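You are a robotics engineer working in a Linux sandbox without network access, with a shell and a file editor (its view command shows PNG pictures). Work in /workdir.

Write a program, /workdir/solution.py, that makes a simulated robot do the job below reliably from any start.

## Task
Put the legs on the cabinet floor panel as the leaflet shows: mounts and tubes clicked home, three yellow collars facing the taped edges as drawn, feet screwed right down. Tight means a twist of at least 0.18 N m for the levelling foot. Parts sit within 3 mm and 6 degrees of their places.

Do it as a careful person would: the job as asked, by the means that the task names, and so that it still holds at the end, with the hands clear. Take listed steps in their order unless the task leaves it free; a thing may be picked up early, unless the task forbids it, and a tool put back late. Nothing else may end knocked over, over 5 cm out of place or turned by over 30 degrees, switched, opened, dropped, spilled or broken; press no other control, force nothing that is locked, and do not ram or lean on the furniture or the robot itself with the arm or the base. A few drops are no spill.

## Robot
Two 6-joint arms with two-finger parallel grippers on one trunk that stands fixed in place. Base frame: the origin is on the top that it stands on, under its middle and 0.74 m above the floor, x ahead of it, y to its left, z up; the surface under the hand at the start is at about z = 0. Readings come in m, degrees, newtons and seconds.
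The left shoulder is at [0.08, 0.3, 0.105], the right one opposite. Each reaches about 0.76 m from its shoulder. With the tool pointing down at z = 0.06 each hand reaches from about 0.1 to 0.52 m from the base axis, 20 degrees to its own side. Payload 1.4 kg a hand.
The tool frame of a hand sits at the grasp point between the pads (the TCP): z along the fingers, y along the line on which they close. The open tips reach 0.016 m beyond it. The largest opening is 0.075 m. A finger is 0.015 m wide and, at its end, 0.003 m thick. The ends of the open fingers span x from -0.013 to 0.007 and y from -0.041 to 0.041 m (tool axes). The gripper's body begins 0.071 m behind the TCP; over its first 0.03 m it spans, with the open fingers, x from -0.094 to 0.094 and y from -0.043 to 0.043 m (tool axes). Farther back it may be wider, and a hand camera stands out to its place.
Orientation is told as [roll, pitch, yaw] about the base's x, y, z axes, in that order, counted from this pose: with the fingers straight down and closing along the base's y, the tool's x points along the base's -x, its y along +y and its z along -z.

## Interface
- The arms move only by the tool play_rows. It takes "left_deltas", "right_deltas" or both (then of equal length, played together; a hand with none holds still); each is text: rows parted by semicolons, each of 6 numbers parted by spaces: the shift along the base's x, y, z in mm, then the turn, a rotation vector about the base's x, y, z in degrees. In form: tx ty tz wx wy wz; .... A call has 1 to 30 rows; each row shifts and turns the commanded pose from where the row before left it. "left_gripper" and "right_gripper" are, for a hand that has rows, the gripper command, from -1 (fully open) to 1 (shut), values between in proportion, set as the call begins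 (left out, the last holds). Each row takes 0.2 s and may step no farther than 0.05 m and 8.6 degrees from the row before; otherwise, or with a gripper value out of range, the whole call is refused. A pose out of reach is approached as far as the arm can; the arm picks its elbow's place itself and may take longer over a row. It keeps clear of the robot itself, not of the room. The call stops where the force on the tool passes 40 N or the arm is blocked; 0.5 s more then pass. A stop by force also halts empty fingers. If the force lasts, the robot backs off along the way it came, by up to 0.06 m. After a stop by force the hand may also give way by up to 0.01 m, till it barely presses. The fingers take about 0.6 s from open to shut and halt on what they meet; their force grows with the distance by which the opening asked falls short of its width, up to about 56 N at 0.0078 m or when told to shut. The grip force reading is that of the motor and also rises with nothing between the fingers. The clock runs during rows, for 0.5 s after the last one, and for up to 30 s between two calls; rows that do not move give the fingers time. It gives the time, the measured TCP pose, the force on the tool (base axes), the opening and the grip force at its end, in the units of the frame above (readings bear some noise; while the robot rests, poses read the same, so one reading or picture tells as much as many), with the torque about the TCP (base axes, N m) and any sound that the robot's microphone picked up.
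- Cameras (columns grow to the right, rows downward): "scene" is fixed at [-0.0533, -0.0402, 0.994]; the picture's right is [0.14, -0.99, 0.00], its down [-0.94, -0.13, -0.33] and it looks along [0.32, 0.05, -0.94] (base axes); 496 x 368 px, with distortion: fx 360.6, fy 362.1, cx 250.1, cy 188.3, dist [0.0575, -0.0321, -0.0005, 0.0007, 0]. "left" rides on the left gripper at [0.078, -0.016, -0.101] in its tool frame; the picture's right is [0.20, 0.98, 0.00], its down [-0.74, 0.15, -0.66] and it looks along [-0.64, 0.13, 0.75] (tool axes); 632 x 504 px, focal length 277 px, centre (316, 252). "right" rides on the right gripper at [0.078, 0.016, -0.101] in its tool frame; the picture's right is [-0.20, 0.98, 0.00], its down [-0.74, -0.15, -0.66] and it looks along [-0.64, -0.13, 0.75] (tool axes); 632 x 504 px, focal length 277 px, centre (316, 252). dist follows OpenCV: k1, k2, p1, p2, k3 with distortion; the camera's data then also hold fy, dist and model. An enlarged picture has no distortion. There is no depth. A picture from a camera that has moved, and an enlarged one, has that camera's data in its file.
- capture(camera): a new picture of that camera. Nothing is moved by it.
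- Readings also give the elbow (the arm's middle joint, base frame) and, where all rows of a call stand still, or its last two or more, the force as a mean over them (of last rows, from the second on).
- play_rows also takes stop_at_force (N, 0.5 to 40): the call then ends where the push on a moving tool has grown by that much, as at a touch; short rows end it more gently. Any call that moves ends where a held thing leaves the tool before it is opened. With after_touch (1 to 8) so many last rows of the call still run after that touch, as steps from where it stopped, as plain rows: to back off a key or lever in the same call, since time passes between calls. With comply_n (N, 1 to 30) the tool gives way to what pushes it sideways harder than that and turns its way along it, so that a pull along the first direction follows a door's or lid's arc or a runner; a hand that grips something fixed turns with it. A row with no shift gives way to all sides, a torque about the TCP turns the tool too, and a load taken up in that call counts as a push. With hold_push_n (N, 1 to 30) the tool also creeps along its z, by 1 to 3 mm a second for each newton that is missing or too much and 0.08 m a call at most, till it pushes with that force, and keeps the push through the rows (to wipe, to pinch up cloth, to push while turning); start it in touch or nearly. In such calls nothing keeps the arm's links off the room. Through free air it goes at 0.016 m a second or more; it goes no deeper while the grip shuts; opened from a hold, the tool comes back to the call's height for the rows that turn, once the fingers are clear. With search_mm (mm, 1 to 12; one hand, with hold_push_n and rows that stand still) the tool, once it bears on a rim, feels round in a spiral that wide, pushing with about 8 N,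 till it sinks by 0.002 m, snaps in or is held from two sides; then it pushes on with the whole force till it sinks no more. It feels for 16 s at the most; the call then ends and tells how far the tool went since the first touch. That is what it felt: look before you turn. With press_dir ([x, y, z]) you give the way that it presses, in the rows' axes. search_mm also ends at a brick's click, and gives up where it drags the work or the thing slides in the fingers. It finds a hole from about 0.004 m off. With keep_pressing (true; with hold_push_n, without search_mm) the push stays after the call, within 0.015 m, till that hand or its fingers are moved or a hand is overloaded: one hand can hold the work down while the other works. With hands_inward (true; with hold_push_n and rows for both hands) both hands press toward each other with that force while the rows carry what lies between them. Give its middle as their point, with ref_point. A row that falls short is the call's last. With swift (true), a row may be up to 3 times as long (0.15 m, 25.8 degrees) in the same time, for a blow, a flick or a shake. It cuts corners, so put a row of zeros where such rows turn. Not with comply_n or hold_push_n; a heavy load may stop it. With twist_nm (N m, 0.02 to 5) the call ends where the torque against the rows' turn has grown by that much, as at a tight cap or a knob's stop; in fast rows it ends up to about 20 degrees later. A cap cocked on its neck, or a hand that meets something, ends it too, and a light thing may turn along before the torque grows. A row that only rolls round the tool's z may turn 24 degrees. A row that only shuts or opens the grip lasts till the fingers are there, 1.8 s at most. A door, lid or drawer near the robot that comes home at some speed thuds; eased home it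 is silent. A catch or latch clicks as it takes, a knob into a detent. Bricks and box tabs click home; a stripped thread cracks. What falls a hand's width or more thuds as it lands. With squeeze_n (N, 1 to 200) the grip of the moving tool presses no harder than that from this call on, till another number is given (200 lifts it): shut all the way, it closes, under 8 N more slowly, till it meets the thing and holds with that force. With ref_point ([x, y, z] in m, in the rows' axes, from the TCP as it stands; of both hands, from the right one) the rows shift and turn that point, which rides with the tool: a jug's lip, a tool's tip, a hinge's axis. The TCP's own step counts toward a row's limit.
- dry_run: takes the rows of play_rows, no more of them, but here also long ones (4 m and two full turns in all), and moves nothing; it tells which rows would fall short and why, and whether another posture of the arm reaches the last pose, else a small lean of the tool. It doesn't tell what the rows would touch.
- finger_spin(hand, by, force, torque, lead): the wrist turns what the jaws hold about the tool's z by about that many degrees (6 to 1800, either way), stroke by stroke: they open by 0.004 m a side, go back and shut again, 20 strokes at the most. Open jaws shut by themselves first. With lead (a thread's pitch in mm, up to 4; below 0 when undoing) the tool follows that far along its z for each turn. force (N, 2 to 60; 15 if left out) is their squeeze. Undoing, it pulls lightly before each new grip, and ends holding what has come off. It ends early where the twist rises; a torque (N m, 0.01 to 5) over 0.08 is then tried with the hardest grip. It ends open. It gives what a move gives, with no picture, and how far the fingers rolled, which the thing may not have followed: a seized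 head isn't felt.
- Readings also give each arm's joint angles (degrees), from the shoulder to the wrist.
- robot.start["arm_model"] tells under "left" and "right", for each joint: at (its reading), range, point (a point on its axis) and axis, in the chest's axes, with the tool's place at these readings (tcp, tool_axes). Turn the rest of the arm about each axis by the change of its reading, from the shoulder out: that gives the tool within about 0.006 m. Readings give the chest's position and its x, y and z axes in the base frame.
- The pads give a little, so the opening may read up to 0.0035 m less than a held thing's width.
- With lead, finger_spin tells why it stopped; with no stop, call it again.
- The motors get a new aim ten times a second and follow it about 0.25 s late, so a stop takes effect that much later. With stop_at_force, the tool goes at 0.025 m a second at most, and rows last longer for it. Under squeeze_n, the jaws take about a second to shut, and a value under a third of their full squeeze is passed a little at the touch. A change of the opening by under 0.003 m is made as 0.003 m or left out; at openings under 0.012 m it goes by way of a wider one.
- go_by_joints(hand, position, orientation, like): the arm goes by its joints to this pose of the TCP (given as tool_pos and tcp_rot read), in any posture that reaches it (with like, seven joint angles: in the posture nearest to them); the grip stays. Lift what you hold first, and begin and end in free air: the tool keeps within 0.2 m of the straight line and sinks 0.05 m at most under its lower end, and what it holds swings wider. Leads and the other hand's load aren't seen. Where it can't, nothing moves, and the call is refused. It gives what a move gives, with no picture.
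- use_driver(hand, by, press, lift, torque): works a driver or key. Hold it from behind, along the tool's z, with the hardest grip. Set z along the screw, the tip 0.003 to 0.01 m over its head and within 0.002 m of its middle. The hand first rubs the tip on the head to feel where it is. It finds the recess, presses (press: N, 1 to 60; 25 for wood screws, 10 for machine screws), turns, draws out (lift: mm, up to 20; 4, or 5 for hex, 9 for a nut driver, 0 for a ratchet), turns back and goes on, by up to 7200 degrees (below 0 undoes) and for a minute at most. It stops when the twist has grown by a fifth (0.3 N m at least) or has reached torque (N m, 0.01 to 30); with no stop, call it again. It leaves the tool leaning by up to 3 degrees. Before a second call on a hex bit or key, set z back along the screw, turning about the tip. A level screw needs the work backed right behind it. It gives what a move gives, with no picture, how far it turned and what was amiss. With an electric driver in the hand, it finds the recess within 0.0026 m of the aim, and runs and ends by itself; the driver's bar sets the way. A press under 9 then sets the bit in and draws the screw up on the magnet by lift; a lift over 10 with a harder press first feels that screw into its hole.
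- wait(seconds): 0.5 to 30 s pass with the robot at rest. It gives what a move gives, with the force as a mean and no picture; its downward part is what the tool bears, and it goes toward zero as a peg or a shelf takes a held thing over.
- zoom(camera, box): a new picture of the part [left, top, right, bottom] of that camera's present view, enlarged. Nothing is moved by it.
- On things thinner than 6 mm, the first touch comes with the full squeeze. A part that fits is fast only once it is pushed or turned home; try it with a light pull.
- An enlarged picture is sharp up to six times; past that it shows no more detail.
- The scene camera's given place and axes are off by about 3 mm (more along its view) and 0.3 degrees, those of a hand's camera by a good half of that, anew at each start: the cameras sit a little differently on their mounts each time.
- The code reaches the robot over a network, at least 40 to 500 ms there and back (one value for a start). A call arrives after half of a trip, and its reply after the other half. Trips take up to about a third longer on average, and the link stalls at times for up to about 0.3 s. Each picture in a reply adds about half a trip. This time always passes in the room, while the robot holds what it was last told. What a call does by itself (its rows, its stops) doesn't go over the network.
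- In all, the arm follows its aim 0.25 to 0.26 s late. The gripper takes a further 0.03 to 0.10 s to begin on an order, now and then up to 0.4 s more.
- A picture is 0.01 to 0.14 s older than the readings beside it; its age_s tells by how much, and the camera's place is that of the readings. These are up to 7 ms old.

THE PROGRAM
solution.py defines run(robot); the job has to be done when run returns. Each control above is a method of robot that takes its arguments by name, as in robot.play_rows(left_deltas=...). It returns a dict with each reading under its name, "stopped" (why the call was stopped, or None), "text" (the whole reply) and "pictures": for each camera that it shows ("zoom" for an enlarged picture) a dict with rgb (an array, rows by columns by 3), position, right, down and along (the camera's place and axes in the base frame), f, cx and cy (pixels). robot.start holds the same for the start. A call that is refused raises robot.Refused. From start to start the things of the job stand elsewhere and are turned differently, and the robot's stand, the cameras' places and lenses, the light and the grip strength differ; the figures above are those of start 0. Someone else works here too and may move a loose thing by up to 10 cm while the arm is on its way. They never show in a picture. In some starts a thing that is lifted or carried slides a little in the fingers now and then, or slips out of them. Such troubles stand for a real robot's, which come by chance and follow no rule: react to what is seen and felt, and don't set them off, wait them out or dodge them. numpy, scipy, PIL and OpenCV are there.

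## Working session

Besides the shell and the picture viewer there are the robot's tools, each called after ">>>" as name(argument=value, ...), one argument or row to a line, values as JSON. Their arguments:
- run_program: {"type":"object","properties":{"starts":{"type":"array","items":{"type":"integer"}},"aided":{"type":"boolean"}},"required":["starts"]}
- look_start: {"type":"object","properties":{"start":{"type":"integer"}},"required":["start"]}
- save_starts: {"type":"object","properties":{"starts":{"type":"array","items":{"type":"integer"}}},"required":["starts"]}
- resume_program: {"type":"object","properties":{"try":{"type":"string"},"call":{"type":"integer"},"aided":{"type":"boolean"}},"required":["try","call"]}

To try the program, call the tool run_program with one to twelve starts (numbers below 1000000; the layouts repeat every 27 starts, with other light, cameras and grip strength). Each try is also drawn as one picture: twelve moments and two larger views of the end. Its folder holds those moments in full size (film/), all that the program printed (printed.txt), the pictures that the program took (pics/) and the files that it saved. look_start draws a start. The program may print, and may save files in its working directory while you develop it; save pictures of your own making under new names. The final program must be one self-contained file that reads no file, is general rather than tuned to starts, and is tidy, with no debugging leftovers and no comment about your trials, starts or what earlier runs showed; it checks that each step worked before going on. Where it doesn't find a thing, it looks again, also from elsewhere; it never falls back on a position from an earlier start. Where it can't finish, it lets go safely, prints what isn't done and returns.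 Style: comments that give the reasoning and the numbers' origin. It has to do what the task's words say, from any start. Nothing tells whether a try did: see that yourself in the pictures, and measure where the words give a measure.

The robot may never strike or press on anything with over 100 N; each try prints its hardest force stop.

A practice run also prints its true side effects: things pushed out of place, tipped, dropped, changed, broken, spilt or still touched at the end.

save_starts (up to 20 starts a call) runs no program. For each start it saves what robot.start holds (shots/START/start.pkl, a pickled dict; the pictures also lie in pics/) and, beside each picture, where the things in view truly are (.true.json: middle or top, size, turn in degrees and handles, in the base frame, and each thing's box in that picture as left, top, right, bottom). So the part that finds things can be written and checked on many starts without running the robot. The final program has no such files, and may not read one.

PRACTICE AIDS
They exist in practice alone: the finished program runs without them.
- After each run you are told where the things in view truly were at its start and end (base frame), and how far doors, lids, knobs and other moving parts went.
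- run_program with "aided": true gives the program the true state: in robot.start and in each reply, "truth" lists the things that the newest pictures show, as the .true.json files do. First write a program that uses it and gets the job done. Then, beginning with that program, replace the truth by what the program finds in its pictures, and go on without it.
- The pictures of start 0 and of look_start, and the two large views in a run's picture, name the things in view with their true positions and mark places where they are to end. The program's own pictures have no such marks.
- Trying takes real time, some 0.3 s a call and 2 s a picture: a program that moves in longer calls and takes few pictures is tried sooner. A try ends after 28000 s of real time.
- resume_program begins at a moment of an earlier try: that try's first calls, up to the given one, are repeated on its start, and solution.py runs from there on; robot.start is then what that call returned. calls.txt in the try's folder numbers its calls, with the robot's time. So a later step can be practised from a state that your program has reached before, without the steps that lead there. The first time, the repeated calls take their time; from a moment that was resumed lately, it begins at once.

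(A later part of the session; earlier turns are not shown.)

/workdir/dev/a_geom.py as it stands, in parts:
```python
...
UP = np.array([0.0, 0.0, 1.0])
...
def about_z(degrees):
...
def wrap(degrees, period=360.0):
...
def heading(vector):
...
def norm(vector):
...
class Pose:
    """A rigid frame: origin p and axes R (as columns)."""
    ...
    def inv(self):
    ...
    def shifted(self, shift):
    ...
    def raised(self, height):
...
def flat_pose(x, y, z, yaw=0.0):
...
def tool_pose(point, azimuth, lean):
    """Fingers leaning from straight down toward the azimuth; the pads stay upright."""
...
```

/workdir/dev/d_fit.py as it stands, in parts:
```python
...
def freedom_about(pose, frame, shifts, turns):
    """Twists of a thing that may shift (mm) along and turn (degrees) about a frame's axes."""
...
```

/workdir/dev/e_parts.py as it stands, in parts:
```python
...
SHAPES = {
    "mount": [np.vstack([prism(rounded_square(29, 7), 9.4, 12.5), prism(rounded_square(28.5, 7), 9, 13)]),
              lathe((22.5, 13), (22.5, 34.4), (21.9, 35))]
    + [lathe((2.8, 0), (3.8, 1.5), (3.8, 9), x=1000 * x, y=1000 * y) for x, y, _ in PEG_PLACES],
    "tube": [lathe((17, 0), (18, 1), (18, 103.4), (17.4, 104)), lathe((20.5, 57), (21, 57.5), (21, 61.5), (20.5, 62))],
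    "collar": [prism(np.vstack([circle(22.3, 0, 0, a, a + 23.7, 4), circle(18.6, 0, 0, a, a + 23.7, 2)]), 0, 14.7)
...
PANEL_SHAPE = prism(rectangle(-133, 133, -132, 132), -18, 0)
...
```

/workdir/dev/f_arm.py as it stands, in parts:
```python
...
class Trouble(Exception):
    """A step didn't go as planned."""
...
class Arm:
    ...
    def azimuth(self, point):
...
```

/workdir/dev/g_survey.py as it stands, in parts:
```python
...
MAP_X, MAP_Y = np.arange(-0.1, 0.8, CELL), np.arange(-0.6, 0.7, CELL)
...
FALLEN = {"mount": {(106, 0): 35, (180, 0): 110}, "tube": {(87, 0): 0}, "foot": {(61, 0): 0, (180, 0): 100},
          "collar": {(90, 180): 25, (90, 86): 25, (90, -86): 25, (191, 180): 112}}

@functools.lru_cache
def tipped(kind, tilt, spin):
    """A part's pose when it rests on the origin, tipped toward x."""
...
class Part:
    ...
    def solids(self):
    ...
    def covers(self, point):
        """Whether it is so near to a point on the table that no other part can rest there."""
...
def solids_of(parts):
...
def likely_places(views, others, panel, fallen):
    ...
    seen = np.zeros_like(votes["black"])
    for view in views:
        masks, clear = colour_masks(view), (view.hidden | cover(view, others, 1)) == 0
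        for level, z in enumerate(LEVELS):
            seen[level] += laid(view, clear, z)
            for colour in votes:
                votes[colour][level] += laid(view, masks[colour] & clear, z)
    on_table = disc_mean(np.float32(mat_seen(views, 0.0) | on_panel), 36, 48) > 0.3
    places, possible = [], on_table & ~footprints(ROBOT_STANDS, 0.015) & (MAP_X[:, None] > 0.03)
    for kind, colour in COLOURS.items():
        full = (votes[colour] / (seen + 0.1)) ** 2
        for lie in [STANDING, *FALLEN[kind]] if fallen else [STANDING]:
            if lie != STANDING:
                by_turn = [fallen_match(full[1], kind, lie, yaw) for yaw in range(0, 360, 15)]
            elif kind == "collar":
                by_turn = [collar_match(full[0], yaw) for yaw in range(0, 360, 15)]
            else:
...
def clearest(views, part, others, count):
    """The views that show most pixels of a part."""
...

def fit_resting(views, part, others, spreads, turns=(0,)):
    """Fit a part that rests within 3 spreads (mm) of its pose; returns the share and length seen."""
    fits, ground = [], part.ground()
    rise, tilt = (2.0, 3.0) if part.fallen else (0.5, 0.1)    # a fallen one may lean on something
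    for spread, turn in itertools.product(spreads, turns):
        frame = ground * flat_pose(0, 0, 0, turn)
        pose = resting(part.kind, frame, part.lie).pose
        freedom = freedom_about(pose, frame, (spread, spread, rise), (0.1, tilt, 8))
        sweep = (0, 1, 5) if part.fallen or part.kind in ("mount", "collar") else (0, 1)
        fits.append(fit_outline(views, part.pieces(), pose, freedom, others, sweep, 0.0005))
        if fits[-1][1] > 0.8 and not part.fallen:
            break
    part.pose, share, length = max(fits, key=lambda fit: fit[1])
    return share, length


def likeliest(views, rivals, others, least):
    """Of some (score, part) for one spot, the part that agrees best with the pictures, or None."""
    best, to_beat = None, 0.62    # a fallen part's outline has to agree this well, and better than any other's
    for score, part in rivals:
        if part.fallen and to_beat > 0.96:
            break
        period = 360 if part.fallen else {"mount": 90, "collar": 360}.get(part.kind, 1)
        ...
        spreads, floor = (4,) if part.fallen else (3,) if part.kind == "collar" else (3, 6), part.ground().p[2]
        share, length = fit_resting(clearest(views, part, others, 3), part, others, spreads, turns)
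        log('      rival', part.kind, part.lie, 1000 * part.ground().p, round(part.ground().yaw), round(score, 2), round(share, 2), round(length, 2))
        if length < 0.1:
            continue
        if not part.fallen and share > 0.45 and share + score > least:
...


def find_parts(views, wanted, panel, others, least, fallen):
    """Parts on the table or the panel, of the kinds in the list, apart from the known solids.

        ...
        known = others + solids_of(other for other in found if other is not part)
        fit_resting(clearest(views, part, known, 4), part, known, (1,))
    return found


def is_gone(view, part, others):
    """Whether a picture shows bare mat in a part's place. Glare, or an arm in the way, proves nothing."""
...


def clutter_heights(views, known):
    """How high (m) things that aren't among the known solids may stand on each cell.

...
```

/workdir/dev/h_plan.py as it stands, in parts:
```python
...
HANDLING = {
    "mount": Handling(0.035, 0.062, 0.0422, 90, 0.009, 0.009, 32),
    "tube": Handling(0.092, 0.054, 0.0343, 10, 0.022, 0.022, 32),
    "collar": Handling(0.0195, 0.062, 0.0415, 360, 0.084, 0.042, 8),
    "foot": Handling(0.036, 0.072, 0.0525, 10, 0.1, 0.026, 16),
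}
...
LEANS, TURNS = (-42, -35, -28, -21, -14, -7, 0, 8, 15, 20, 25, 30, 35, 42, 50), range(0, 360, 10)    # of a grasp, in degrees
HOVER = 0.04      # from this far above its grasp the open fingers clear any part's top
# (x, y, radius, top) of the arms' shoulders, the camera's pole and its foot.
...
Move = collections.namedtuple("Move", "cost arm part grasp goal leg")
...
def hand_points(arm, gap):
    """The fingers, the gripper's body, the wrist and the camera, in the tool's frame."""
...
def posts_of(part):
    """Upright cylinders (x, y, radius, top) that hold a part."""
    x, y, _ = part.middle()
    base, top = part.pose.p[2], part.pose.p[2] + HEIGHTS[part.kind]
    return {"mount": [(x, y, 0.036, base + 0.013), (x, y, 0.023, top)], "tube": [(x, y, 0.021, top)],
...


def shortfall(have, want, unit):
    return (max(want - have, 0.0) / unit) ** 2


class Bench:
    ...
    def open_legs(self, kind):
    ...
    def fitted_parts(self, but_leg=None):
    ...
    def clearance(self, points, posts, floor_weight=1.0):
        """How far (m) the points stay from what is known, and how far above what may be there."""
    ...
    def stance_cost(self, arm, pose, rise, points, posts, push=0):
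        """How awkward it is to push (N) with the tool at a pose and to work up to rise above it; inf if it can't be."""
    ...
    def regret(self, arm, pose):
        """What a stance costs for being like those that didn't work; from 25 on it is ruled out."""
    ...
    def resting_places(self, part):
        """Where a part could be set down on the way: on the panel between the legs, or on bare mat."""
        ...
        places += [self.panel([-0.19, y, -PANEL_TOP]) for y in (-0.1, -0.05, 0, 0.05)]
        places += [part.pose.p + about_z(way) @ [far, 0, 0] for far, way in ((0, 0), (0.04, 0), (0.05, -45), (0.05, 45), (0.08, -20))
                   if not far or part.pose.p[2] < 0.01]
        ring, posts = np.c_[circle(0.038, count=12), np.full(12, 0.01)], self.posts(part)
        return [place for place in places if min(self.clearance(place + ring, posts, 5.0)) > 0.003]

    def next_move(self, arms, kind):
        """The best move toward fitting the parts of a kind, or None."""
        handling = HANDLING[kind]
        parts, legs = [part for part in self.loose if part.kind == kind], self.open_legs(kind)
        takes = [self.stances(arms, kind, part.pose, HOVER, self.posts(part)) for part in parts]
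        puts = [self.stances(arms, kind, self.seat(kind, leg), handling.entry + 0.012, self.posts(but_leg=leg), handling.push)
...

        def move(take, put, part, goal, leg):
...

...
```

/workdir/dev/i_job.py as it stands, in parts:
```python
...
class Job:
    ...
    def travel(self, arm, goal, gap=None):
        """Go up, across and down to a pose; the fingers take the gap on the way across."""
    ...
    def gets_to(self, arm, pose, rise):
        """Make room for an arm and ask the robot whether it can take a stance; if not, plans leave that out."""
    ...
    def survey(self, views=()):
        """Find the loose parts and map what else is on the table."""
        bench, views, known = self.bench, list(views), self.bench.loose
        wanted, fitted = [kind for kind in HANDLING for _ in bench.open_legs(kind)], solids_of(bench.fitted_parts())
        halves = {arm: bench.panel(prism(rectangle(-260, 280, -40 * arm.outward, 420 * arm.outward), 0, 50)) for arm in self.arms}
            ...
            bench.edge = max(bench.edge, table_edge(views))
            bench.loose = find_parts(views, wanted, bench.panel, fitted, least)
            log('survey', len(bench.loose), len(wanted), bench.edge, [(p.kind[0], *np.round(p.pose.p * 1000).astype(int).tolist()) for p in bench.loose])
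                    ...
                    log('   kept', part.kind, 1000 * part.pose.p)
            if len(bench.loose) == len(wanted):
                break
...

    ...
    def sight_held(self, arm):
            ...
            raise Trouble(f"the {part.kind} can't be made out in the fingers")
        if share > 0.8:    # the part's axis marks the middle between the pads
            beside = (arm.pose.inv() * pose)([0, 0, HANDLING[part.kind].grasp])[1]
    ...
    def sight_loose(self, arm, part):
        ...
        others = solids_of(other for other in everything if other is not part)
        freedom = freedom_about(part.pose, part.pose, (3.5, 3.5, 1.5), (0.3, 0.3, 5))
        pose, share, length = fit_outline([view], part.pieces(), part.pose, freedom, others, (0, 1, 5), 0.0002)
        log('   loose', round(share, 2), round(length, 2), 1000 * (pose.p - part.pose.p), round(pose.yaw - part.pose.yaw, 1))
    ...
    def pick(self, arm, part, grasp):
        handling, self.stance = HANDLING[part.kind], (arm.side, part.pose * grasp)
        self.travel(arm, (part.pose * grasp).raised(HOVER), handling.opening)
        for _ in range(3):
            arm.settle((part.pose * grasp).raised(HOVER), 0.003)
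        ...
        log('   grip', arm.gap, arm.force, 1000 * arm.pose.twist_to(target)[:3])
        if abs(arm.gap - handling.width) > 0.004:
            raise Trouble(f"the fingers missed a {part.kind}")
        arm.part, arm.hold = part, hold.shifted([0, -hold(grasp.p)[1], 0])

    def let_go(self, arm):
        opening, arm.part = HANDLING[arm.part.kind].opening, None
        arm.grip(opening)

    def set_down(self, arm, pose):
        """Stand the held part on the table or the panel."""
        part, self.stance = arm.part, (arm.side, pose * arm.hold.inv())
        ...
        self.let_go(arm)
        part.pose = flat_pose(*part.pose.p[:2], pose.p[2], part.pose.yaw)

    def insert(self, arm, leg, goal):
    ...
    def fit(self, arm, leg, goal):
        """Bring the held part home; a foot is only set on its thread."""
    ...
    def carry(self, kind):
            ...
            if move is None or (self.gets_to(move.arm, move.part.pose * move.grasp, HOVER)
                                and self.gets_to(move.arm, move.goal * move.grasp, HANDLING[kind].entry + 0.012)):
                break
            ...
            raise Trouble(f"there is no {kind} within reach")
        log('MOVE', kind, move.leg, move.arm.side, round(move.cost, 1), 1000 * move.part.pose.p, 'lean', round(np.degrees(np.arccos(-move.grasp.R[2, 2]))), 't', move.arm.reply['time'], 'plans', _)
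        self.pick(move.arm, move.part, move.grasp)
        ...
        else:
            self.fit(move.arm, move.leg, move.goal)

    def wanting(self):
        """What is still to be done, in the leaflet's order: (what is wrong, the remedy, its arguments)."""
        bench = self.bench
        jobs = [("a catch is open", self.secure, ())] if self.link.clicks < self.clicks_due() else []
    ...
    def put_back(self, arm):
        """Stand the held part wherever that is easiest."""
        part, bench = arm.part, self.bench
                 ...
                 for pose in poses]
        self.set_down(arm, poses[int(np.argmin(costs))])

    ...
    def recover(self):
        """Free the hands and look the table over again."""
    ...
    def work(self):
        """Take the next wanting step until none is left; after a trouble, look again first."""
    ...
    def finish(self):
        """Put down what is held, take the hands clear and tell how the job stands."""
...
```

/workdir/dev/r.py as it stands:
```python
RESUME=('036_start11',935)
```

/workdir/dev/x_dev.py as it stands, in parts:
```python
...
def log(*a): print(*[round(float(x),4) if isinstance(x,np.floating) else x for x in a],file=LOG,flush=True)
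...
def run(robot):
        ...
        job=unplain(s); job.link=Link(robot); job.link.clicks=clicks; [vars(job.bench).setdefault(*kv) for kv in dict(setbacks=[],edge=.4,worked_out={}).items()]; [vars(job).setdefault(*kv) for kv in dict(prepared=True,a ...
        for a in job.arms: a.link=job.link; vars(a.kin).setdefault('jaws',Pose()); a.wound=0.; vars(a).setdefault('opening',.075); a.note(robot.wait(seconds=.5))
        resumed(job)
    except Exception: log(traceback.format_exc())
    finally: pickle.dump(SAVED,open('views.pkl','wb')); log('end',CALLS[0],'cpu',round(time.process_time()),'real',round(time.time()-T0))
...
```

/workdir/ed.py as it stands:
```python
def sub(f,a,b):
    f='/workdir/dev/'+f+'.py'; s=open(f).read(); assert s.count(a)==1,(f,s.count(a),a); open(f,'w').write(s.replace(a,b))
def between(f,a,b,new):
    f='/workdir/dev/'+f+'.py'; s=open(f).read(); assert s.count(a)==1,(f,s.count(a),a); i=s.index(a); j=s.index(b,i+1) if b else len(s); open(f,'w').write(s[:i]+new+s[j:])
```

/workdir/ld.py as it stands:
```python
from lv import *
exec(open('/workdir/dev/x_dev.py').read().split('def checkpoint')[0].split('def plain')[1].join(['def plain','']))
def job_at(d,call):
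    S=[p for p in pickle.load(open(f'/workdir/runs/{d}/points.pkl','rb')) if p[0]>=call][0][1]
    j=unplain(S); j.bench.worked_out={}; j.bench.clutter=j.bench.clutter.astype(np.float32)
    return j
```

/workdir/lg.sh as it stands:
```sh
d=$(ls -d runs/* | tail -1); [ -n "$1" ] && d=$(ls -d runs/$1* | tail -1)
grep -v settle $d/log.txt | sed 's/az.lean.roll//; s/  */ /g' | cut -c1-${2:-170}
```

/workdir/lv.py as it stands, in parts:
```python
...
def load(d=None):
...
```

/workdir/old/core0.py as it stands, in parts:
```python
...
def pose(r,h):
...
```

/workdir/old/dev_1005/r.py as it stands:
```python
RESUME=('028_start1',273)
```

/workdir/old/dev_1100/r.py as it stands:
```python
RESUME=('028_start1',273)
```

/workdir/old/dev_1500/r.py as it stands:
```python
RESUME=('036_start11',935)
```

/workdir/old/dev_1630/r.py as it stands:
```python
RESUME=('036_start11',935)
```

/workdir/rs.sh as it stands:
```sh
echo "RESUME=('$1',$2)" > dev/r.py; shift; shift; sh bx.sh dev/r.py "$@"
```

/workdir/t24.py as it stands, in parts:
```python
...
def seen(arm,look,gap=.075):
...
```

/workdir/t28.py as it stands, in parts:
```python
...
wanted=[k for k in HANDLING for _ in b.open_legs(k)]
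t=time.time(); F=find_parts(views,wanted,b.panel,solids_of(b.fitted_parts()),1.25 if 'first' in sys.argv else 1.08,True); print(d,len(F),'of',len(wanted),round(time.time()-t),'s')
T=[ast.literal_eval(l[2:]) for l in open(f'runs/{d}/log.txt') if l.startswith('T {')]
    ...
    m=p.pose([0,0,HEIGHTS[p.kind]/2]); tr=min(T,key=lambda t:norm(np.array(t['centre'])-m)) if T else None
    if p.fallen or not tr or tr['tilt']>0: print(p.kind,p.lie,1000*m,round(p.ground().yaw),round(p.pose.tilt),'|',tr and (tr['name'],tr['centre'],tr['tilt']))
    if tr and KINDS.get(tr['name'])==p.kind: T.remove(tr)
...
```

View /workdir/v/a.png

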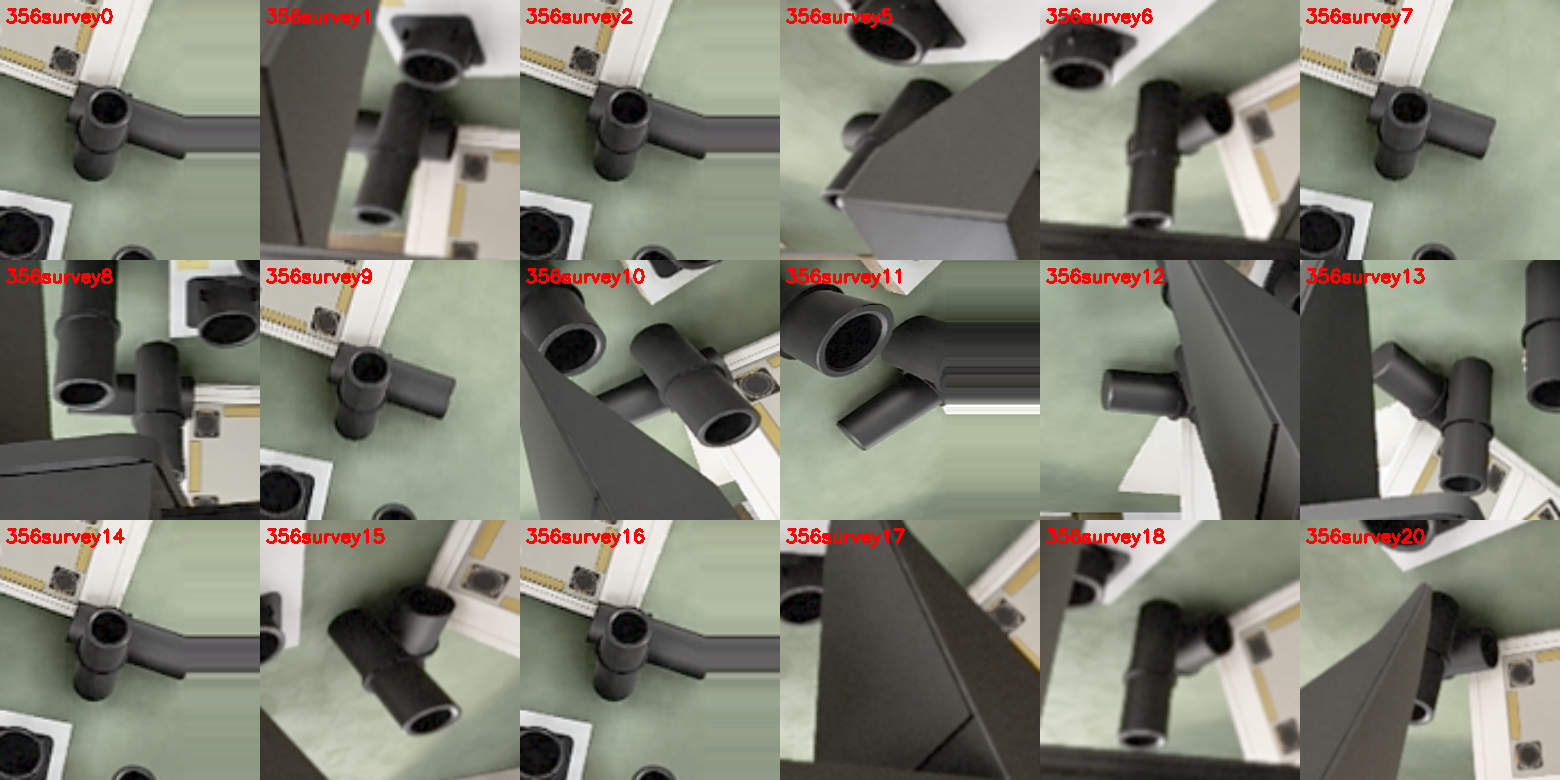

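```bash
cd /workdir; cat > /tmp/e2.py <<'E'
from ed import *
sub('g_survey','''def fit_resting(views, part, others, spreads, turns=(0,)):
    """Fit a part that rests within 3 spreads (mm) of its pose; returns the share and length seen."""
    fits, ground = [], part.ground()
    rise, tilt = (2.0, 3.0) if part.fallen else (0.5, 0.1)    # a fallen one may lean on something
''','''def fit_resting(views, part, others, spreads, turns=(0,), leaning=False):
    """Fit a part that rests within 3 spreads (mm) of its pose; returns the share and length seen."""
    fits, ground = [], part.ground()
    rise, tilt = (2.0, 3.0) if leaning else (0.5, 0.1)
''')
sub('g_survey','''        share, length = fit_resting(clearest(views, part, others, 3), part, others, spreads, turns)
''','''        # A fallen part may lean on something, but that freedom would also let it mimic a standing one.
        leaning = part.fallen and (best is None or best.fallen)
        share, length = fit_resting(clearest(views, part, others, 3), part, others, spreads, turns, leaning)
''')
sub('g_survey','''        if length < 0.1:
''','''        if length < (0.25 if part.fallen else 0.1):
''')
sub('g_survey','''part, known, (1,))''','''part, known, (1,), leaning=part.fallen)''')
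sub('g_survey','''& (MAP_X[:, None] > 0.03)''','''& (abs(MAP_X[:, None] - 0.365) < 0.335)''')
sub('g_survey','''def is_gone(''','''def lacking(wanted, parts):
    return list((collections.Counter(wanted) - collections.Counter(part.kind for part in parts)).elements())


def is_gone(''')
sub('g_survey','''def clutter_heights(''','''def loose_parts(views, wanted, panel, fitted, known, least):
    """The parts that the pictures show, given those that were known before (None at the first look)."""
    found = find_parts(views, wanted, panel, fitted, least, False)
    if known is None:
        return found
    # A part that doesn't show up again is still there unless a picture shows its place empty.
    for part in known:
        if (part.kind in lacking(wanted, found) and not any(other.covers(part.ground().p) for other in found)
                and not any(is_gone(view, part, fitted + solids_of(found)) for view in views)):
            found.append(part)
            log('   kept', part.kind, 1000 * part.pose.p)
    # What is new in its place may have fallen there. Each find clears the view of its neighbours.
    found = [part for part in found
             if any((other.kind, other.lie) == (part.kind, part.lie) and norm(other.pose.p - part.pose.p) < 0.012 for other in known)]
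    while lacking(wanted, found):
        more = find_parts(views, lacking(wanted, found), panel, fitted + solids_of(found), least, True)
        if not more:
            break
        found += more
    return found


def clutter_heights(''')
between('i_job','            bench.loose = find_parts(','            if len(bench.loose) == len(wanted)','''            bench.loose = loose_parts(views, wanted, bench.panel, fitted, known, least)
            log('survey', len(bench.loose), len(wanted), bench.edge, [(p.kind[0], *np.round(p.pose.p * 1000).astype(int).tolist(), *([p.lie, round(p.ground().yaw)] * p.fallen)) for p in bench.loose])
''')
sub('i_job','''self.bench, list(views), self.bench.loose
''','''self.bench, list(views), self.bench.loose if self.prepared else None
''')
E
PYTHONPATH=. python3 /tmp/e2.py
python3 - <<'E'
s=open('/workdir/t28.py').read()
s=s.replace("F=find_parts(views,wanted,b.panel,solids_of(b.fitted_parts()),1.25 if 'first' in sys.argv else 1.08,True)","F=loose_parts(views,wanted,b.panel,solids_of(b.fitted_parts()),[] if 'new' in sys.argv else b.loose,1.25 if 'first' in sys.argv else 1.08)")
s=s.replace("if p.fallen or not tr or tr['tilt']>0:","if p.fallen or (tr and tr['tilt']>0):")
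open('/workdir/t28.py','w').write(s)
E
(python3 t28.py 047_start5 ; python3 t28.py 047_start2 ;  python3 t28.py 046_start3 353 first new; python3 t28.py 046_start19 356 first; python3 t28.py 046_start19 356) > /tmp/o5.txt 2>&1 & (python3 t28.py 047_start3 first ; python3 t28.py 047_start9 v;  python3 t28.py 047_start5 first new ) > /tmp/o3.txt 2>&1; wait; cat /tmp/o5.txt; grep -v "rival" /tmp/o3.txt; grep "rival collar" /tmp/o3.txt | head -20
```

```text
047_start5 14 of 15 53 s
foot (61, 0) [ 219.37 -152.35   17.81] 51 61 | ('levelling foot', [0.216, -0.151, 0.02], 61)
foot (61, 0) [ 300.49 -154.55   19.44] -61 60 | ('levelling foot', [0.297, -0.154, 0.02], 61)
mount (0, 0) [483.68 -18.93  16.28] 0 0 | ('leg tube', [0.455, -0.032, 0.021], 87)
tube (87, 0) [386.2  -67.54  21.11] 92 85 | ('leg tube', [0.383, -0.067, 0.021], 87)
collar (90, 86) [416.93 451.87  22.48] -142 92 | ('plinth collar', [0.412, 0.46, 0.021], 90)
missed [(' tube', [0.455, -0.032], 87), ('mount', [0.216, 0.434], 0)]
047_start2 15 of 15 38 s
foot (180, 0) [ 318.74 -184.3    18.3 ] -96 177 | None
mount (180, 0) [314.5  346.57  22.58] 100 168 | None
mount (180, 0) [250.22 362.36  17.95] 29 180 | None
collar (90, -86) [434.44 316.48  23.44] -167 92 | None
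tube (87, 0) [506.34 -27.9   18.97] 80 88 | None
tube (87, 0) [449.06 -29.17  21.54] 53 87 | None
missed []
046_start3 9 of 9 20 s
tube (87, 0) [ 500.15 -166.47   21.14] 87 88 | None
missed []
046_start19 10 of 10 12 s
tube (87, 0) [ 533.95 -103.79   17.36] 86 88 | None
missed []
046_start19 10 of 10 16 s
tube (87, 0) [ 532.62 -104.24   18.67] 87 87 | None
missed []
047_start3 15 of 15 46 s
mount (106, 0) [252.31 264.58  25.94] -118 107 | ('leg mount', [0.253, 0.266, 0.027], 106)
tube (87, 0) [ 442.44 -129.81   25.49] 51 79 | ('leg tube', [0.441, -0.128, 0.027], 79)
collar (90, 180) [461.3  354.04  32.55] -76 102 | ('plinth collar', [0.46, 0.363, 0.024], 90)
missed []
047_start9 13 of 15 37 s
collar (0, 0) [465.6  183.1   30.27] -121 0 | ('plinth collar', [0.469, 0.186, 0.02], 165)
collar (90, 180) [416.97 346.88  31.14] 118 88 | ('plinth collar', [0.416, 0.345, 0.024], 90)
tube (87, 0) [ 433.11 -215.5    21.28] -54 95 | ('leg tube', [0.431, -0.217, 0.021], 95)
missed [(' tube', [0.48, -0.237], 90), (' tube', [0.548, -0.241], 87)]
047_start5 13 of 15 37 s
foot (61, 0) [ 219.3  -152.21   17.77] 50 60 | ('levelling foot', [0.216, -0.151, 0.02], 61)
foot (61, 0) [ 300.14 -154.86   18.81] -61 60 | ('levelling foot', [0.297, -0.154, 0.02], 61)
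collar (90, 86) [418.25 452.44  20.2 ] -142 92 | ('plinth collar', [0.412, 0.46, 0.021], 90)
tube (87, 0) [386.84 -67.4   19.04] 90 88 | ('leg tube', [0.383, -0.067, 0.021], 87)
missed [(' tube', [0.455, -0.032], 87), (' tube', [0.462, -0.067], 0)]
      rival collar (0, 0) [490.44 255.61   1.76] 137 0.92 0.86 1.08
      rival collar (0, 0) [465.67 182.92  18.18] -121 0.6 0.64 1.03
      rival collar (0, 0) [429.27 344.17  -0.19] -13 0.58 0.28 0.98
      rival collar (0, 0) [406.01 353.03  -0.13] 155 0.58 0.26 1.02
      rival collar (0, 0) [525.35 266.65  -0.08] 39 0.55 0.05 0.33
      rival collar (0, 0) [524.17 234.45  -0.05] 26 0.55 0.19 0.16
      rival collar (0, 0) [422.39 360.8   -0.06] 33 0.54 0.26 0.99
      rival collar (0, 0) [248.98 430.68   0.38] 73 0.16 0.16 0.96
      rival collar (0, 0) [239.83 422.23   0.02] -80 0.16 0.14 1.06
      rival collar (0, 0) [490.44 255.61   1.76] 137 0.92 0.86 1.08
      rival collar (0, 0) [465.67 182.92  18.18] -121 0.6 0.64 1.03
      rival collar (90, -86) [469.67 183.13   0.07] 18 0.61 0.45 0.91
      rival collar (191, 180) [464.45 183.76  17.09] -123 0.59 0.57 0.91
      rival collar (0, 0) [429.27 344.17  -0.19] -13 0.58 0.28 0.98
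      rival collar (90, -86) [409.8  333.55   1.56] -64 0.69 0.53 0.64
      rival collar (90, 180) [415.8  347.53   0.91] 118 0.64 0.88 0.77
      rival collar (191, 180) [431.04 344.3   -4.01] -8 0.46 0.32 0.97
      rival collar (191, 180) [420.96 340.24  -3.5 ] -118 0.43 0.26 1.01
```

```bash
cd /workdir; cat > /tmp/e3.py <<'E'
from ed import *
sub('h_plan','''HOVER = 0.04 ''','''# A fallen part is held where it is widest, a tube near either end: the heights on its axis, and the turns on it.
RIGHTING_GRIPS = {"mount": ((0.011,), (0, 90, 180, 270)), "tube": ((0.085, 0.035), TURNS), "foot": ((0.03,), TURNS),
                  "collar": ((0.009,), (-20, -10, 0, 10, 20, 90, 160, 170, 180, 190, 200, 270))}
HOVER = 0.04 ''')
sub('h_plan','''    x, y, _ = part.middle()
''','''    if part.fallen:
        top, tube = np.vstack(part.solids())[:, 2].max(), part.kind == "tube"
        middles = part.pose(np.outer(np.linspace(0.013, 0.091, 5), UP)) if tube else [part.middle()]
        return [(x, y, 0.022 if tube else 0.032, top) for x, y, _ in middles]
    x, y, _ = part.middle()
''')
sub('h_plan','''def shortfall(''','''def opening_for(part):
    return 0.072 if part.fallen and part.kind != "tube" else HANDLING[part.kind].opening


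def shortfall(''')
sub('h_plan','''        places += [part.pose.p + about_z(way) @ [far, 0, 0] for far, way in ((0, 0), (0.04, 0), (0.05, -45), (0.05, 45), (0.08, -20))
                   if not far or part.pose.p[2] < 0.01]
''','''        here = part.ground().p
        places += [here + about_z(way) @ [far, 0, 0] for far, way in ((0, 0), (0.04, 0), (0.05, -45), (0.05, 45), (0.08, -20))
                   if here[2] < (0.01 if far else 0.02)]
''')
sub('h_plan','''    def next_move(self, arms, kind):
        """The best move toward fitting the parts of a kind, or None."""
        handling = HANDLING[kind]
        parts, legs = [part for part in self.loose if part.kind == kind], self.open_legs(kind)
''','''    def resting_poses(self, part, lie):
        """The poses in which a part could be set down in some lie."""
        poses = [flat_pose(*place, yaw) * tipped(part.kind, *lie) for place in self.resting_places(part) for yaw in range(0, 360, 20)]
        corners, posts = np.vstack(SHAPES[part.kind])[::5], self.posts(part)
        return [pose for pose in poses if min(self.clearance(pose(corners) + 0.004 * UP, posts, 5.0)) > 0.003]

    def righting_move(self, arms, part):
        """The best move toward standing a fallen part up, or None.

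        The hand tips it back about the line on which the fingers close. Where the arm can't lean
        that far, it first lays the part down in a place and direction in which it can."""
        kind, spin, posts = part.kind, part.lie[1], self.posts(part)
        (heights, turns), points = RIGHTING_GRIPS[kind], {arm: hand_points(arm, opening_for(part)) for arm in arms}
        lying, righted = self.resting_poses(part, part.lie), self.resting_poses(part, (FALLEN[kind][part.lie], spin))
        grips = list(itertools.product(arms, heights, range(-180, 180, 9)))

        def cost(pose, grip, turn):
            arm, tool = grip[0], pose * righting_grasp(kind, turn, *grip[1:])
            askew = abs(wrap(heading(tool.R[:, 1]) - 90 - arm.azimuth(tool.p)))
            if tool.R[2, 2] > -0.3 or abs(tool.R[2, 1]) > 0.45 or askew > 115:
                return np.inf
            return (self.stance_cost(arm, tool, HOVER, points[arm], posts) + self.regret(arm, tool)
                    + (1 + tool.R[2, 2]) * 2 + (3 * tool.R[2, 1]) ** 2 + (askew / 80) ** 2)

        @functools.lru_cache(None)
        def costs(upright, grip, side):
            return np.array([cost(pose, grip, side) for pose in (righted if upright else lying)])

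        # It is set down with the pads upright, so the spin that the grasp had on it goes into the goal.
        sides = [10 * round(side / 10) for side in (-spin, 180 - spin)]
        takes = [(cost(part.pose, grip, turn), grip, turn, side) for grip in grips for turn in turns for side in sides
                 if abs(wrap(turn - side, HANDLING[kind].period)) <= 20]
        takes, best = [take for take in takes if np.isfinite(take[0])], Move(np.inf, *[None] * 5)
        for upright, goals in ((True, righted), (False, lying)):
            if best.cost < 9.0 or not (takes and righted and lying):
                break
            onward = 0.0 if upright else 2.0 + np.min([costs(False, grip, side) + costs(True, grip, side).min()
                                                       for grip in grips for side in sides
                                                       if np.isfinite(costs(True, grip, side).min())] or [np.inf], axis=0)
            for take, grip, turn, side in takes:
                total = take + costs(upright, grip, side) + onward
                if total.min() < best.cost:
                    best = Move(total.min(), grip[0], part, righting_grasp(kind, turn, *grip[1:]),
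                                goals[total.argmin()] * flat_pose(0, 0, 0, side - turn), None)
        return best if best.arm else None

    def next_move(self, arms, kind):
        """The best move toward fitting the parts of a kind, or None. Standing ones go first, which makes room."""
        fallen = (self.righting_move(arms, part) for part in self.loose if part.kind == kind and part.fallen)
        return self.fitting_move(arms, kind) or next(filter(None, fallen), None)

    def fitting_move(self, arms, kind):
        """The best move toward fitting the standing parts of a kind, or None."""
        handling = HANDLING[kind]
        parts, legs = [part for part in self.loose if part.kind == kind and not part.fallen], self.open_legs(kind)
''')
sub('h_plan','''@functools.lru_cache
def grasp_costs''','''@functools.lru_cache(None)
def righting_grasp(kind, turn, height, lean):
    """The tool's pose in a fallen part's frame. The tips reach only 0.006 m past the axis, to clear the table."""
    middle = -0.0067 if kind == "collar" and turn % 180 == 90 else 0.0    # between its plate and its tips
    return tool_pose((middle, 0, height), turn, lean) * Pose((0, 0, -0.01))


@functools.lru_cache
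def grasp_costs''')

sub('i_job','''        freedom = freedom_about(part.pose, part.pose, (3.5, 3.5, 1.5), (0.3, 0.3, 5))
''','''        freedom = freedom_about(part.pose, part.ground(), (3.5, 3.5, 1.5), (0.3, 2 if part.fallen else 0.3, 5))
''')
sub('i_job','''        if share > 0.8:    # the part's axis''','''        if share > 0.8 and not part.fallen:    # the part's axis''')
sub('i_job','''        handling, self.stance = HANDLING[part.kind], (arm.side, part.pose * grasp)
        self.travel(arm, (part.pose * grasp).raised(HOVER), handling.opening)
''','''        self.stance = (arm.side, part.pose * grasp)
        self.travel(arm, (part.pose * grasp).raised(HOVER), opening_for(part))
''')
sub('i_job','''        if abs(arm.gap - handling.width) > 0.004:
            raise Trouble(f"the fingers missed a {part.kind}")
        arm.part, arm.hold = part, hold.shifted([0, -hold(grasp.p)[1], 0])

    def let_go(self, arm):
        opening, arm.part = HANDLING[arm.part.kind].opening, None
''','''        if not -0.004 < arm.gap - HANDLING[part.kind].width < (0.018 if part.fallen else 0.004):
            raise Trouble(f"the fingers missed a {part.kind}")
        arm.part, arm.hold = part, hold.shifted([0, -hold(grasp.p)[1], 0])

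    def let_go(self, arm):
        opening, arm.part = opening_for(arm.part), None
''')
sub('i_job','''        """Stand the held part on the table or the panel."""''','''        """Set the held part on the table or the panel. One that was fallen has to be looked for afterwards."""''')
sub('i_job','''        part.pose = flat_pose(*part.pose.p[:2], pose.p[2], part.pose.yaw)
''','''        if part.fallen:
            self.bench.loose.remove(part)
        else:
            part.pose = flat_pose(*part.pose.p[:2], pose.p[2], part.pose.yaw)
''')
sub('i_job','''                                and self.gets_to(move.arm, move.goal * move.grasp, HANDLING[kind].entry + 0.012)):''',
'''                                and self.gets_to(move.arm, move.goal * move.grasp, HANDLING[kind].entry + 0.012)):''')
sub('i_job','''        else:
            self.fit(move.arm, move.leg, move.goal)
''','''        else:
            self.fit(move.arm, move.leg, move.goal)
        if move.part.fallen:
            self.survey()
''')
between('i_job','''        """Stand the held part wherever''','''        self.set_down(arm, poses[''','''        """Set the held part down as it lay before, wherever that is easiest."""
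        part, bench = arm.part, self.bench
        points, posts = hand_points(arm, opening_for(part)), bench.posts(part)
        poses = bench.resting_poses(part, part.lie)
        if not poses:
            raise Trouble(f"there is no room for a {part.kind}")
        costs = [bench.stance_cost(arm, pose * arm.hold.inv(), 0.025, points, posts) + bench.regret(arm, pose * arm.hold.inv())
                 for pose in poses]
''')
sub('i_job',"'t', move.arm.reply['time'], 'plans', _)","'t', move.arm.reply['time'], 'plans', _, move.part.lie, 'goal', 1000 * move.goal.p, round(move.goal.tilt))")
E
PYTHONPATH=. python3 /tmp/e3.py
cat > t29.py <<'E'
import time
from ld import *
for d in sys.argv[1:]:
    V=load('runs/'+d); tag=sorted({int(n.split('s')[0]) for n in V if 'survey' in n})[-1] if d.startswith('047') else {'046_start3':353,'046_start19':356}[d]
    j=job_at(d,tag-75); b=j.bench
    b.loose=[Part(k,Pose(p,R),lie) for k,p,R,lie in pickle.load(open(f'/tmp/F_{d}.pkl','rb'))]
    b.clutter=clutter_heights([v for n,v in V.items() if n.startswith(f'{tag}survey')],solids_of(b.loose)+[b.panel(PANEL_SHAPE)])
    for p in [p for p in b.loose if p.fallen]:
        keep=b.loose; b.loose=[o for o in keep if o is p or o.kind!=p.kind or o.fallen]
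        t=time.time(); m=b.righting_move(j.arms,p); b.loose=keep
        print(d,p.kind,p.lie,1000*p.ground().p,round(p.ground().yaw),round(time.time()-t),'s',end=' ')
        if not m: print(None); continue
        def st(T): return f'az {heading(T.R[:,1])-90:.0f} lean {np.degrees(np.arcsin(T.R[2,0])):.0f} roll {np.degrees(np.arcsin(T.R[2,1])):.0f} at {1000*T.p}'
        print(round(m.cost,1),m.arm.side,st(p.pose*m.grasp),'->',st(m.goal*m.grasp),'tilt',round(m.goal.tilt),flush=True)
E
python3 t29.py 046_start3 046_start19 047_start3 047_start9 > /tmp/o3.txt 2>&1 & python3 t29.py 047_start5 047_start2 > /tmp/o5.txt 2>&1; wait; cat /tmp/o3.txt /tmp/o5.txt
```

```text
046_start3 tube (87, 0) [ 500.15 -166.66    0.46] 87 75 s 5.2 right az 87 lean -29 roll -0 at [ 501.43 -138.45   31.27] -> az -260 lean -30 roll 0 at [160.73 -43.53  31.07] tilt 87
046_start19 tube (87, 0) [ 532.63 -104.14   -2.01] 87 55 s 5.6 right az 87 lean -30 roll -10 at [ 529.96 -126.15   26.19] -> az 80 lean -30 roll -0 at [120.18 -29.86  28.45] tilt 87
047_start3 mount (106, 0) [252.56 264.84  -0.56] -118 3 s 1.7 right az 62 lean -53 roll -0 at [251.47 263.06  33.86] -> az -0 lean 19 roll 0 at [168.49  27.94  29.25] tilt 35
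047_start3 tube (87, 0) [ 444.48 -127.55    5.03] 51 50 s 4.7 right az 51 lean -11 roll -0 at [ 430.62 -144.23   31.92] -> az 40 lean -3 roll 0 at [258.03  20.53  47.78] tilt 87
047_start3 collar (90, 180) [458.83 360.07   2.14] -76 2 s 2.2 left az -78 lean 30 roll 8 at [460.46 351.74  41.74] -> az -40 lean -47 roll 0 at [384.79  41.49  46.12] tilt 25
047_start9 collar (90, 180) [416.22 347.64   0.06] 118 30 s 4.0 left az -62 lean 11 roll -1 at [419.35 342.61  40.86] -> az -40 lean 9 roll 0 at [181.56  21.97  40.98] tilt 90
047_start9 tube (87, 0) [ 431.53 -213.1     0.8 ] -54 2 s 7.4 right az -55 lean 22 roll 20 at [ 452.27 -247.01   27.03] -> az 40 lean -72 roll 0 at [363.54  -4.5  106.09] tilt 0
047_start5 foot (61, 0) [ 219.43 -152.07   -2.57] 50 3 s 3.8 left az -140 lean -13 roll 17 at [ 224.55 -142.09   31.72] -> az 40 lean 45 roll 0 at [256.84 131.53  55.07] tilt 0
047_start5 foot (61, 0) [ 300.29 -155.     -1.53] -61 9 s 4.3 right az -246 lean -15 roll 9 at [ 306.45 -163.93   33.05] -> az -200 lean 45 roll 0 at [204.79 -62.95  37.07] tilt 0
047_start5 collar (90, 86) [419.16 452.47  -2.08] -142 32 s 12.2 left az 38 lean -38 roll 3 at [411.9  455.53  28.49] -> az -24 lean 29 roll 2 at [147.18 174.68  26.52] tilt 25
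047_start5 tube (87, 0) [386.84 -67.85  -1.63] 90 49 s 4.4 left az -90 lean -16 roll 10 at [385.23 -81.6   27.98] -> az -40 lean -15 roll -0 at [346.52  42.03  47.45] tilt 87
047_start2 foot (180, 0) [ 318.79 -183.12   -2.17] -96 28 s 13.6 right az -86 lean 3 roll 0 at [ 318.74 -184.33   18.8 ] -> az -260 lean -0 roll 0 at [124.34 114.08  21.  ] tilt 180
047_start2 mount (180, 0) [314.34 342.97   5.46] 100 1 s 1.7 left az 10 lean 11 roll -12 at [316.2  350.2   38.54] -> az 0 lean -61 roll -0 at [259.12 124.54  51.99] tilt 110
047_start2 mount (180, 0) [250.2  362.35   0.45] 29 1 s 5.4 left az -241 lean 9 roll 0 at [249.47 363.73  34.33] -> az 0 lean -61 roll 0 at [259.12 124.54  51.99] tilt 110
047_start2 collar (90, -86) [435.22 317.01   1.16] -167 1 s 1.7 left az 13 lean -38 roll -3 at [432.76 309.66  31.77] -> az -16 lean 29 roll -2 at [128.38 106.1   26.52] tilt 25
047_start2 tube (87, 0) [506.28 -28.26  -1.71] 80 0 s None
047_start2 tube (87, 0) [449.05 -29.22   0.85] 53 2 s 6.7 left az -128 lean -22 roll 20 at [438.94 -37.68  29.27] -> az -160 lean 63 roll 0 at [225.7  118.7   57.54] tilt 0
```

```bash
cd /workdir; grep "MOVE\|TROUBLE\|^@\|^survey" runs/046_start3/log.txt | cut -c1-140 | sed -n 8,26p;  grep "MOVE\|TROUBLE\|^@\|^survey" runs/046_start19/log.txt | cut -c1-140 | sed -n 8,26p; sh rs.sh 046_start3 288
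```

```text
@ 171 cpu 44 real 377
MOVE mount 0 left 2.0 [209.47 279.61  -0.77] lean 25 t 253.9 plans 0
@ 203 cpu 47 real 420
MOVE tube 2 right 0.1 [ 394.64 -259.37   -1.21] lean 8 t 125.3 plans 0
@ 237 cpu 56 real 498
MOVE tube 0 right 0.7 [ 468.87 -146.93   -0.08] lean 20 t 345.1 plans 0
@ 273 cpu 62 real 561
MOVE tube 3 right 0.7 [ 497.43 -230.51   -0.2 ] lean 20 t 388.6 plans 0
TROUBLE stopped in row 4 (right hand): the held thing left the tool; the commanded pose is now the measured one
@ 288 cpu 66 real 583
survey 8 9 0.408 [('c', 422, 241, -1), ('c', 493, 237, 0), ('c', 445, 347, 0), ('t', 384, -160, -1), ('f', 206, -230, -1), ('f', 306, -258, 
survey 8 9 0.408 [('c', 420, 244, 2), ('c', 492, 237, 1), ('c', 444, 347, 0), ('t', 383, -160, -1), ('f', 306, -259, -1), ('f', 206, -230, -
MOVE tube 3 right 0.9 [ 383.26 -160.48   -0.59] lean 20 t 501.2 plans 0
@ 387 cpu 88 real 736
TROUBLE there is no tube within reach
@ 387 cpu 88 real 736
survey 7 8 0.408 [('c', 421, 241, -1), ('c', 445, 347, 0), ('c', 494, 238, -1), ('f', 207, -230, -1), ('f', 306, -259, -1), ('f', 122, -121,
survey 7 8 0.408 [('c', 420, 244, 1), ('c', 492, 237, 2), ('c', 444, 347, 0), ('f', 306, -259, -1), ('f', 206, -230, -1), ('f', 122, -121, 0
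TROUBLE there is no tube within reach
TROUBLE a mount isn't where it was
@ 134 cpu 46 real 359
survey 13 13 0.408 [('c', 411, 331, 0), ('c', 470, 289, 0), ('c', 386, 249, 2), ('t', 376, -132, -1), ('t', 505, -85, -2), ('t', 412, -213, 
MOVE mount 0 left 2.1 [322.78 350.46  -1.01] lean 25 t 248.5 plans 0
@ 201 cpu 61 real 478
MOVE mount 3 left 15.4 [174.15 323.54  -0.25] lean 0 t 360.1 plans 5
@ 239 cpu 92 real 597
MOVE tube 2 right 0.1 [ 412.33 -212.9    -0.89] lean 8 t 280.0 plans 0
@ 274 cpu 100 real 657
MOVE tube 0 right 0.4 [ 505.31 -174.41   -1.57] lean 15 t 448.8 plans 0
TROUBLE stopped in row 4 (right hand): the held thing left the tool; the commanded pose is now the measured one
@ 289 cpu 106 real 679
survey 8 10 0.412 [('c', 410, 330, -1), ('c', 471, 289, -1), ('c', 385, 249, 2), ('t', 375, -133, -1), ('f', 200, -147, -1), ('f', 301, -257
survey 9 10 0.412 [('c', 475, 292, 0), ('c', 409, 332, -1), ('c', 386, 249, 1), ('t', 376, -133, -1), ('f', 199, -147, -1), ('f', 117, -165,
MOVE tube 0 right 0.5 [ 375.53 -132.77   -1.03] lean 15 t 574.5 plans 0
@ 391 cpu 127 real 843
MOVE tube 3 right 0.7 [497.24 -83.77  -1.15] lean 20 t 628.0 plans 0
@ 430 cpu 131 real 917
TROUBLE there is no tube within reach
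```

```bash
cd /workdir; cat > dev/e14.py <<'E'

def resumed(job):
    w=job.wanting; job.wanting=lambda:[x for x in w() if 'tube' in x[0] or 'catch' in x[0]]
    job.recover(); job.work(); job.finish()
E
sh rs.sh 046_start3 288 dev/e14.py
```

```text
(no output)
```

>>> resume_program(
  try="046_start3",
  call=288,
  aided=true,
)

```text
start 3: the program ran to its end; ended at 413 s after 5 calls; force stops 0; side effects: none; picture: runs/048_start3/film.png
truly, at the start (base frame, m): cabinet floor panel middle [0.35, 0.036, 0.009], turned -88.0 degrees; plinth collar middle [0.412, 0.243, 0.012], turned -76.0 degrees; plinth collar middle [0.437, 0.351, 0.012], turned -120.0 degrees; plinth collar middle [0.492, 0.231, 0.012], turned 3.0 degrees; leg mount middle [0.123, 0.195, 0.018], turned -97.0 degrees; leg tube middle [0.383, -0.159, 0.052], turned -81.0 degrees; levelling foot middle [0.122, -0.12, 0.021], turned -70.0 degrees; leg mount middle [0.21, 0.281, 0.018], turned -106.0 degrees; leg tube middle [0.393, -0.256, 0.052], turned -94.0 degrees; levelling foot middle [0.206, -0.229, 0.021], turned -105.0 degrees; leg mount middle [0.311, 0.243, 0.018], turned -82.0 degrees; leg tube middle [0.469, -0.145, 0.052], turned -106.0 degrees; levelling foot middle [0.306, -0.164, 0.021], turned -90.0 degrees; leg mount middle [0.319, 0.326, 0.018], turned -83.0 degrees; leg tube middle [0.497, -0.229, 0.052], turned -75.0 degrees; levelling foot middle [0.305, -0.257, 0.021], turned -87.0 degrees
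truly, at the end (base frame, m): cabinet floor panel middle [0.351, 0.036, 0.009], turned -88.0 degrees; plinth collar middle [0.412, 0.243, 0.012], turned -76.0 degrees; plinth collar middle [0.437, 0.351, 0.012], turned -120.0 degrees; plinth collar middle [0.492, 0.231, 0.012], turned 3.0 degrees; leg mount middle [0.26, 0.125, 0.027], turned -88.0 degrees; leg tube middle [0.383, -0.159, 0.052], turned -81.0 degrees; levelling foot middle [0.122, -0.12, 0.021], turned -70.0 degrees; leg mount middle [0.443, -0.052, 0.027], turned -178.0 degrees; leg tube middle [0.267, -0.059, 0.074], turned -47.0 degrees; levelling foot middle [0.206, -0.229, 0.021], turned -105.0 degrees; leg mount middle [0.436, 0.131, 0.027], turned -88.0 degrees; leg tube middle [0.443, -0.052, 0.074], turned -92.0 degrees; levelling foot middle [0.306, -0.164, 0.021], turned -90.0 degrees; leg mount middle [0.267, -0.059, 0.027], turned -177.0 degrees; leg tube middle [0.501, -0.166, 0.021], turned -27.0 degrees; levelling foot middle [0.305, -0.257, 0.021], turned -87.0 degrees
```

```bash
cd /workdir; cat runs/048_start3/log.txt | cut -c1-200 | tail -30
```

```text
        true 289 leg mount 3 [ 0.16  0.12 27.   -0.  ]
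        true 289 leg mount 0 [  0.87   0.84  27.   -90.  ]
        true 289 leg tube 2 [ 0.74 -0.01 74.   41.  ]
        true 289 leg mount 1 [ 0.26 -0.02 27.   -0.  ]
        true 289 leg tube 0 [ 0.87  0.84 74.   -4.  ]
        true 289 leg mount 2 [  0.74  -0.01  27.   -89.  ]
Traceback (most recent call last):
  File "solution.py", line 2202, in run
    resumed(job)
    ~~~~~~~^^^^^
  File "solution.py", line 2210, in resumed
    job.recover(); job.work(); job.finish()
    ~~~~~~~~~~~^^
  File "solution.py", line 2071, in recover
    self.free_hands()
    ~~~~~~~~~~~~~~~^^
  File "solution.py", line 2063, in free_hands
    self.bench.loose.remove(arm.part)
    ~~~~~~~~~~~~~~~~~~~~~~~^^^^^^^^^^
ValueError: list.remove(x): x not in list

end 293 cpu 1 real 397
```

```bash
cd /workdir; python3 - <<'E'
from ed import *
sub('x_dev','''        for a in job.arms: a.link=job.link;''','''        for a in job.arms:
            if a.part: a.part=min(job.bench.loose,key=lambda p:norm(p.pose.p-a.part.pose.p))
        for a in job.arms: a.link=job.link;''')
E
sh rs.sh 046_start3 288 dev/e14.py
```

```text
(no output)
```

>>> resume_program(
  try="046_start3",
  call=288,
  aided=true,
)

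```text
start 3: the program ran to its end; ended at 450 s after 33 calls; force stops 0; side effects: none; picture: runs/049_start3/film.png
truly, at the start (base frame, m): cabinet floor panel middle [0.35, 0.036, 0.009], turned -88.0 degrees; plinth collar middle [0.412, 0.243, 0.012], turned -76.0 degrees; plinth collar middle [0.437, 0.351, 0.012], turned -120.0 degrees; plinth collar middle [0.492, 0.231, 0.012], turned 3.0 degrees; leg mount middle [0.123, 0.195, 0.018], turned -97.0 degrees; leg tube middle [0.383, -0.159, 0.052], turned -81.0 degrees; levelling foot middle [0.122, -0.12, 0.021], turned -70.0 degrees; leg mount middle [0.21, 0.281, 0.018], turned -106.0 degrees; leg tube middle [0.393, -0.256, 0.052], turned -94.0 degrees; levelling foot middle [0.206, -0.229, 0.021], turned -105.0 degrees; leg mount middle [0.311, 0.243, 0.018], turned -82.0 degrees; leg tube middle [0.469, -0.145, 0.052], turned -106.0 degrees; levelling foot middle [0.306, -0.164, 0.021], turned -90.0 degrees; leg mount middle [0.319, 0.326, 0.018], turned -83.0 degrees; leg tube middle [0.497, -0.229, 0.052], turned -75.0 degrees; levelling foot middle [0.305, -0.257, 0.021], turned -87.0 degrees
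truly, at the end (base frame, m): cabinet floor panel middle [0.351, 0.036, 0.009], turned -88.0 degrees; plinth collar middle [0.412, 0.243, 0.012], turned -76.0 degrees; plinth collar middle [0.437, 0.351, 0.012], turned -120.0 degrees; plinth collar middle [0.492, 0.231, 0.012], turned 3.0 degrees; leg mount middle [0.26, 0.125, 0.027], turned -88.0 degrees; leg tube middle [0.383, -0.159, 0.052], turned -81.0 degrees; levelling foot middle [0.122, -0.12, 0.021], turned -70.0 degrees; leg mount middle [0.443, -0.052, 0.027], turned -178.0 degrees; leg tube middle [0.267, -0.059, 0.074], turned -47.0 degrees; levelling foot middle [0.206, -0.229, 0.021], turned -105.0 degrees; leg mount middle [0.436, 0.131, 0.027], turned -88.0 degrees; leg tube middle [0.443, -0.052, 0.074], turned -92.0 degrees; levelling foot middle [0.306, -0.164, 0.021], turned -90.0 degrees; leg mount middle [0.267, -0.059, 0.027], turned -177.0 degrees; leg tube middle [0.501, -0.166, 0.021], turned -27.0 degrees; levelling foot middle [0.305, -0.257, 0.021], turned -87.0 degrees
```

```bash
cd /workdir; sh lg.sh 049 220 | grep -v "rival\|true" | tail -70
```

```text
 panel again [351.91 34.89 18. ] 2.0 1.0
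survey 9 9 0.408 [('c', 419, 245, 0), ('c', 494, 237, 0), ('c', 443, 347, 1), ('t', 384, -160, -2), ('f', 207, -230, -2), ('f', 306, -259, -2), ('f', 122, -122, -1), ('f', 307, -165, -1), ('t', 498, -218, 19, (87, 0), 87
@ 321 cpu 12 real 50
Traceback (most recent call last):
 File "solution.py", line 2204, in run
 resumed(job)
 ~~~~~~~^^^^^
 File "solution.py", line 2212, in resumed
 job.recover(); job.work(); job.finish()
 ~~~~~~~~^^
 File "solution.py", line 2102, in work
 checkpoint(self)
 ~~~~~~~~~~^^^^^^
 File "solution.py", line 2170, in checkpoint
 POINTS.append((CALLS[0],s,job.link.clicks)); pickle.dump(POINTS,open('points.pkl','wb'))
 ~~~~~~~~~~~^^^^^^^^^^^^^^^^^^^^^^^^^^^^^^^^
AttributeError: Can't get local object 'resumed.<locals>.<lambda>'

end 321 cpu 12 real 50
```

```bash
cd /workdir; cat > dev/e14.py <<'E'

all_wanting=Job.wanting; Job.wanting=lambda job:[x for x in all_wanting(job) if 'tube' in x[0] or 'catch' in x[0]]
def resumed(job): job.recover(); job.work(); job.finish()
E
sh rs.sh 046_start3 288 dev/e14.py
```

```text
(no output)
```

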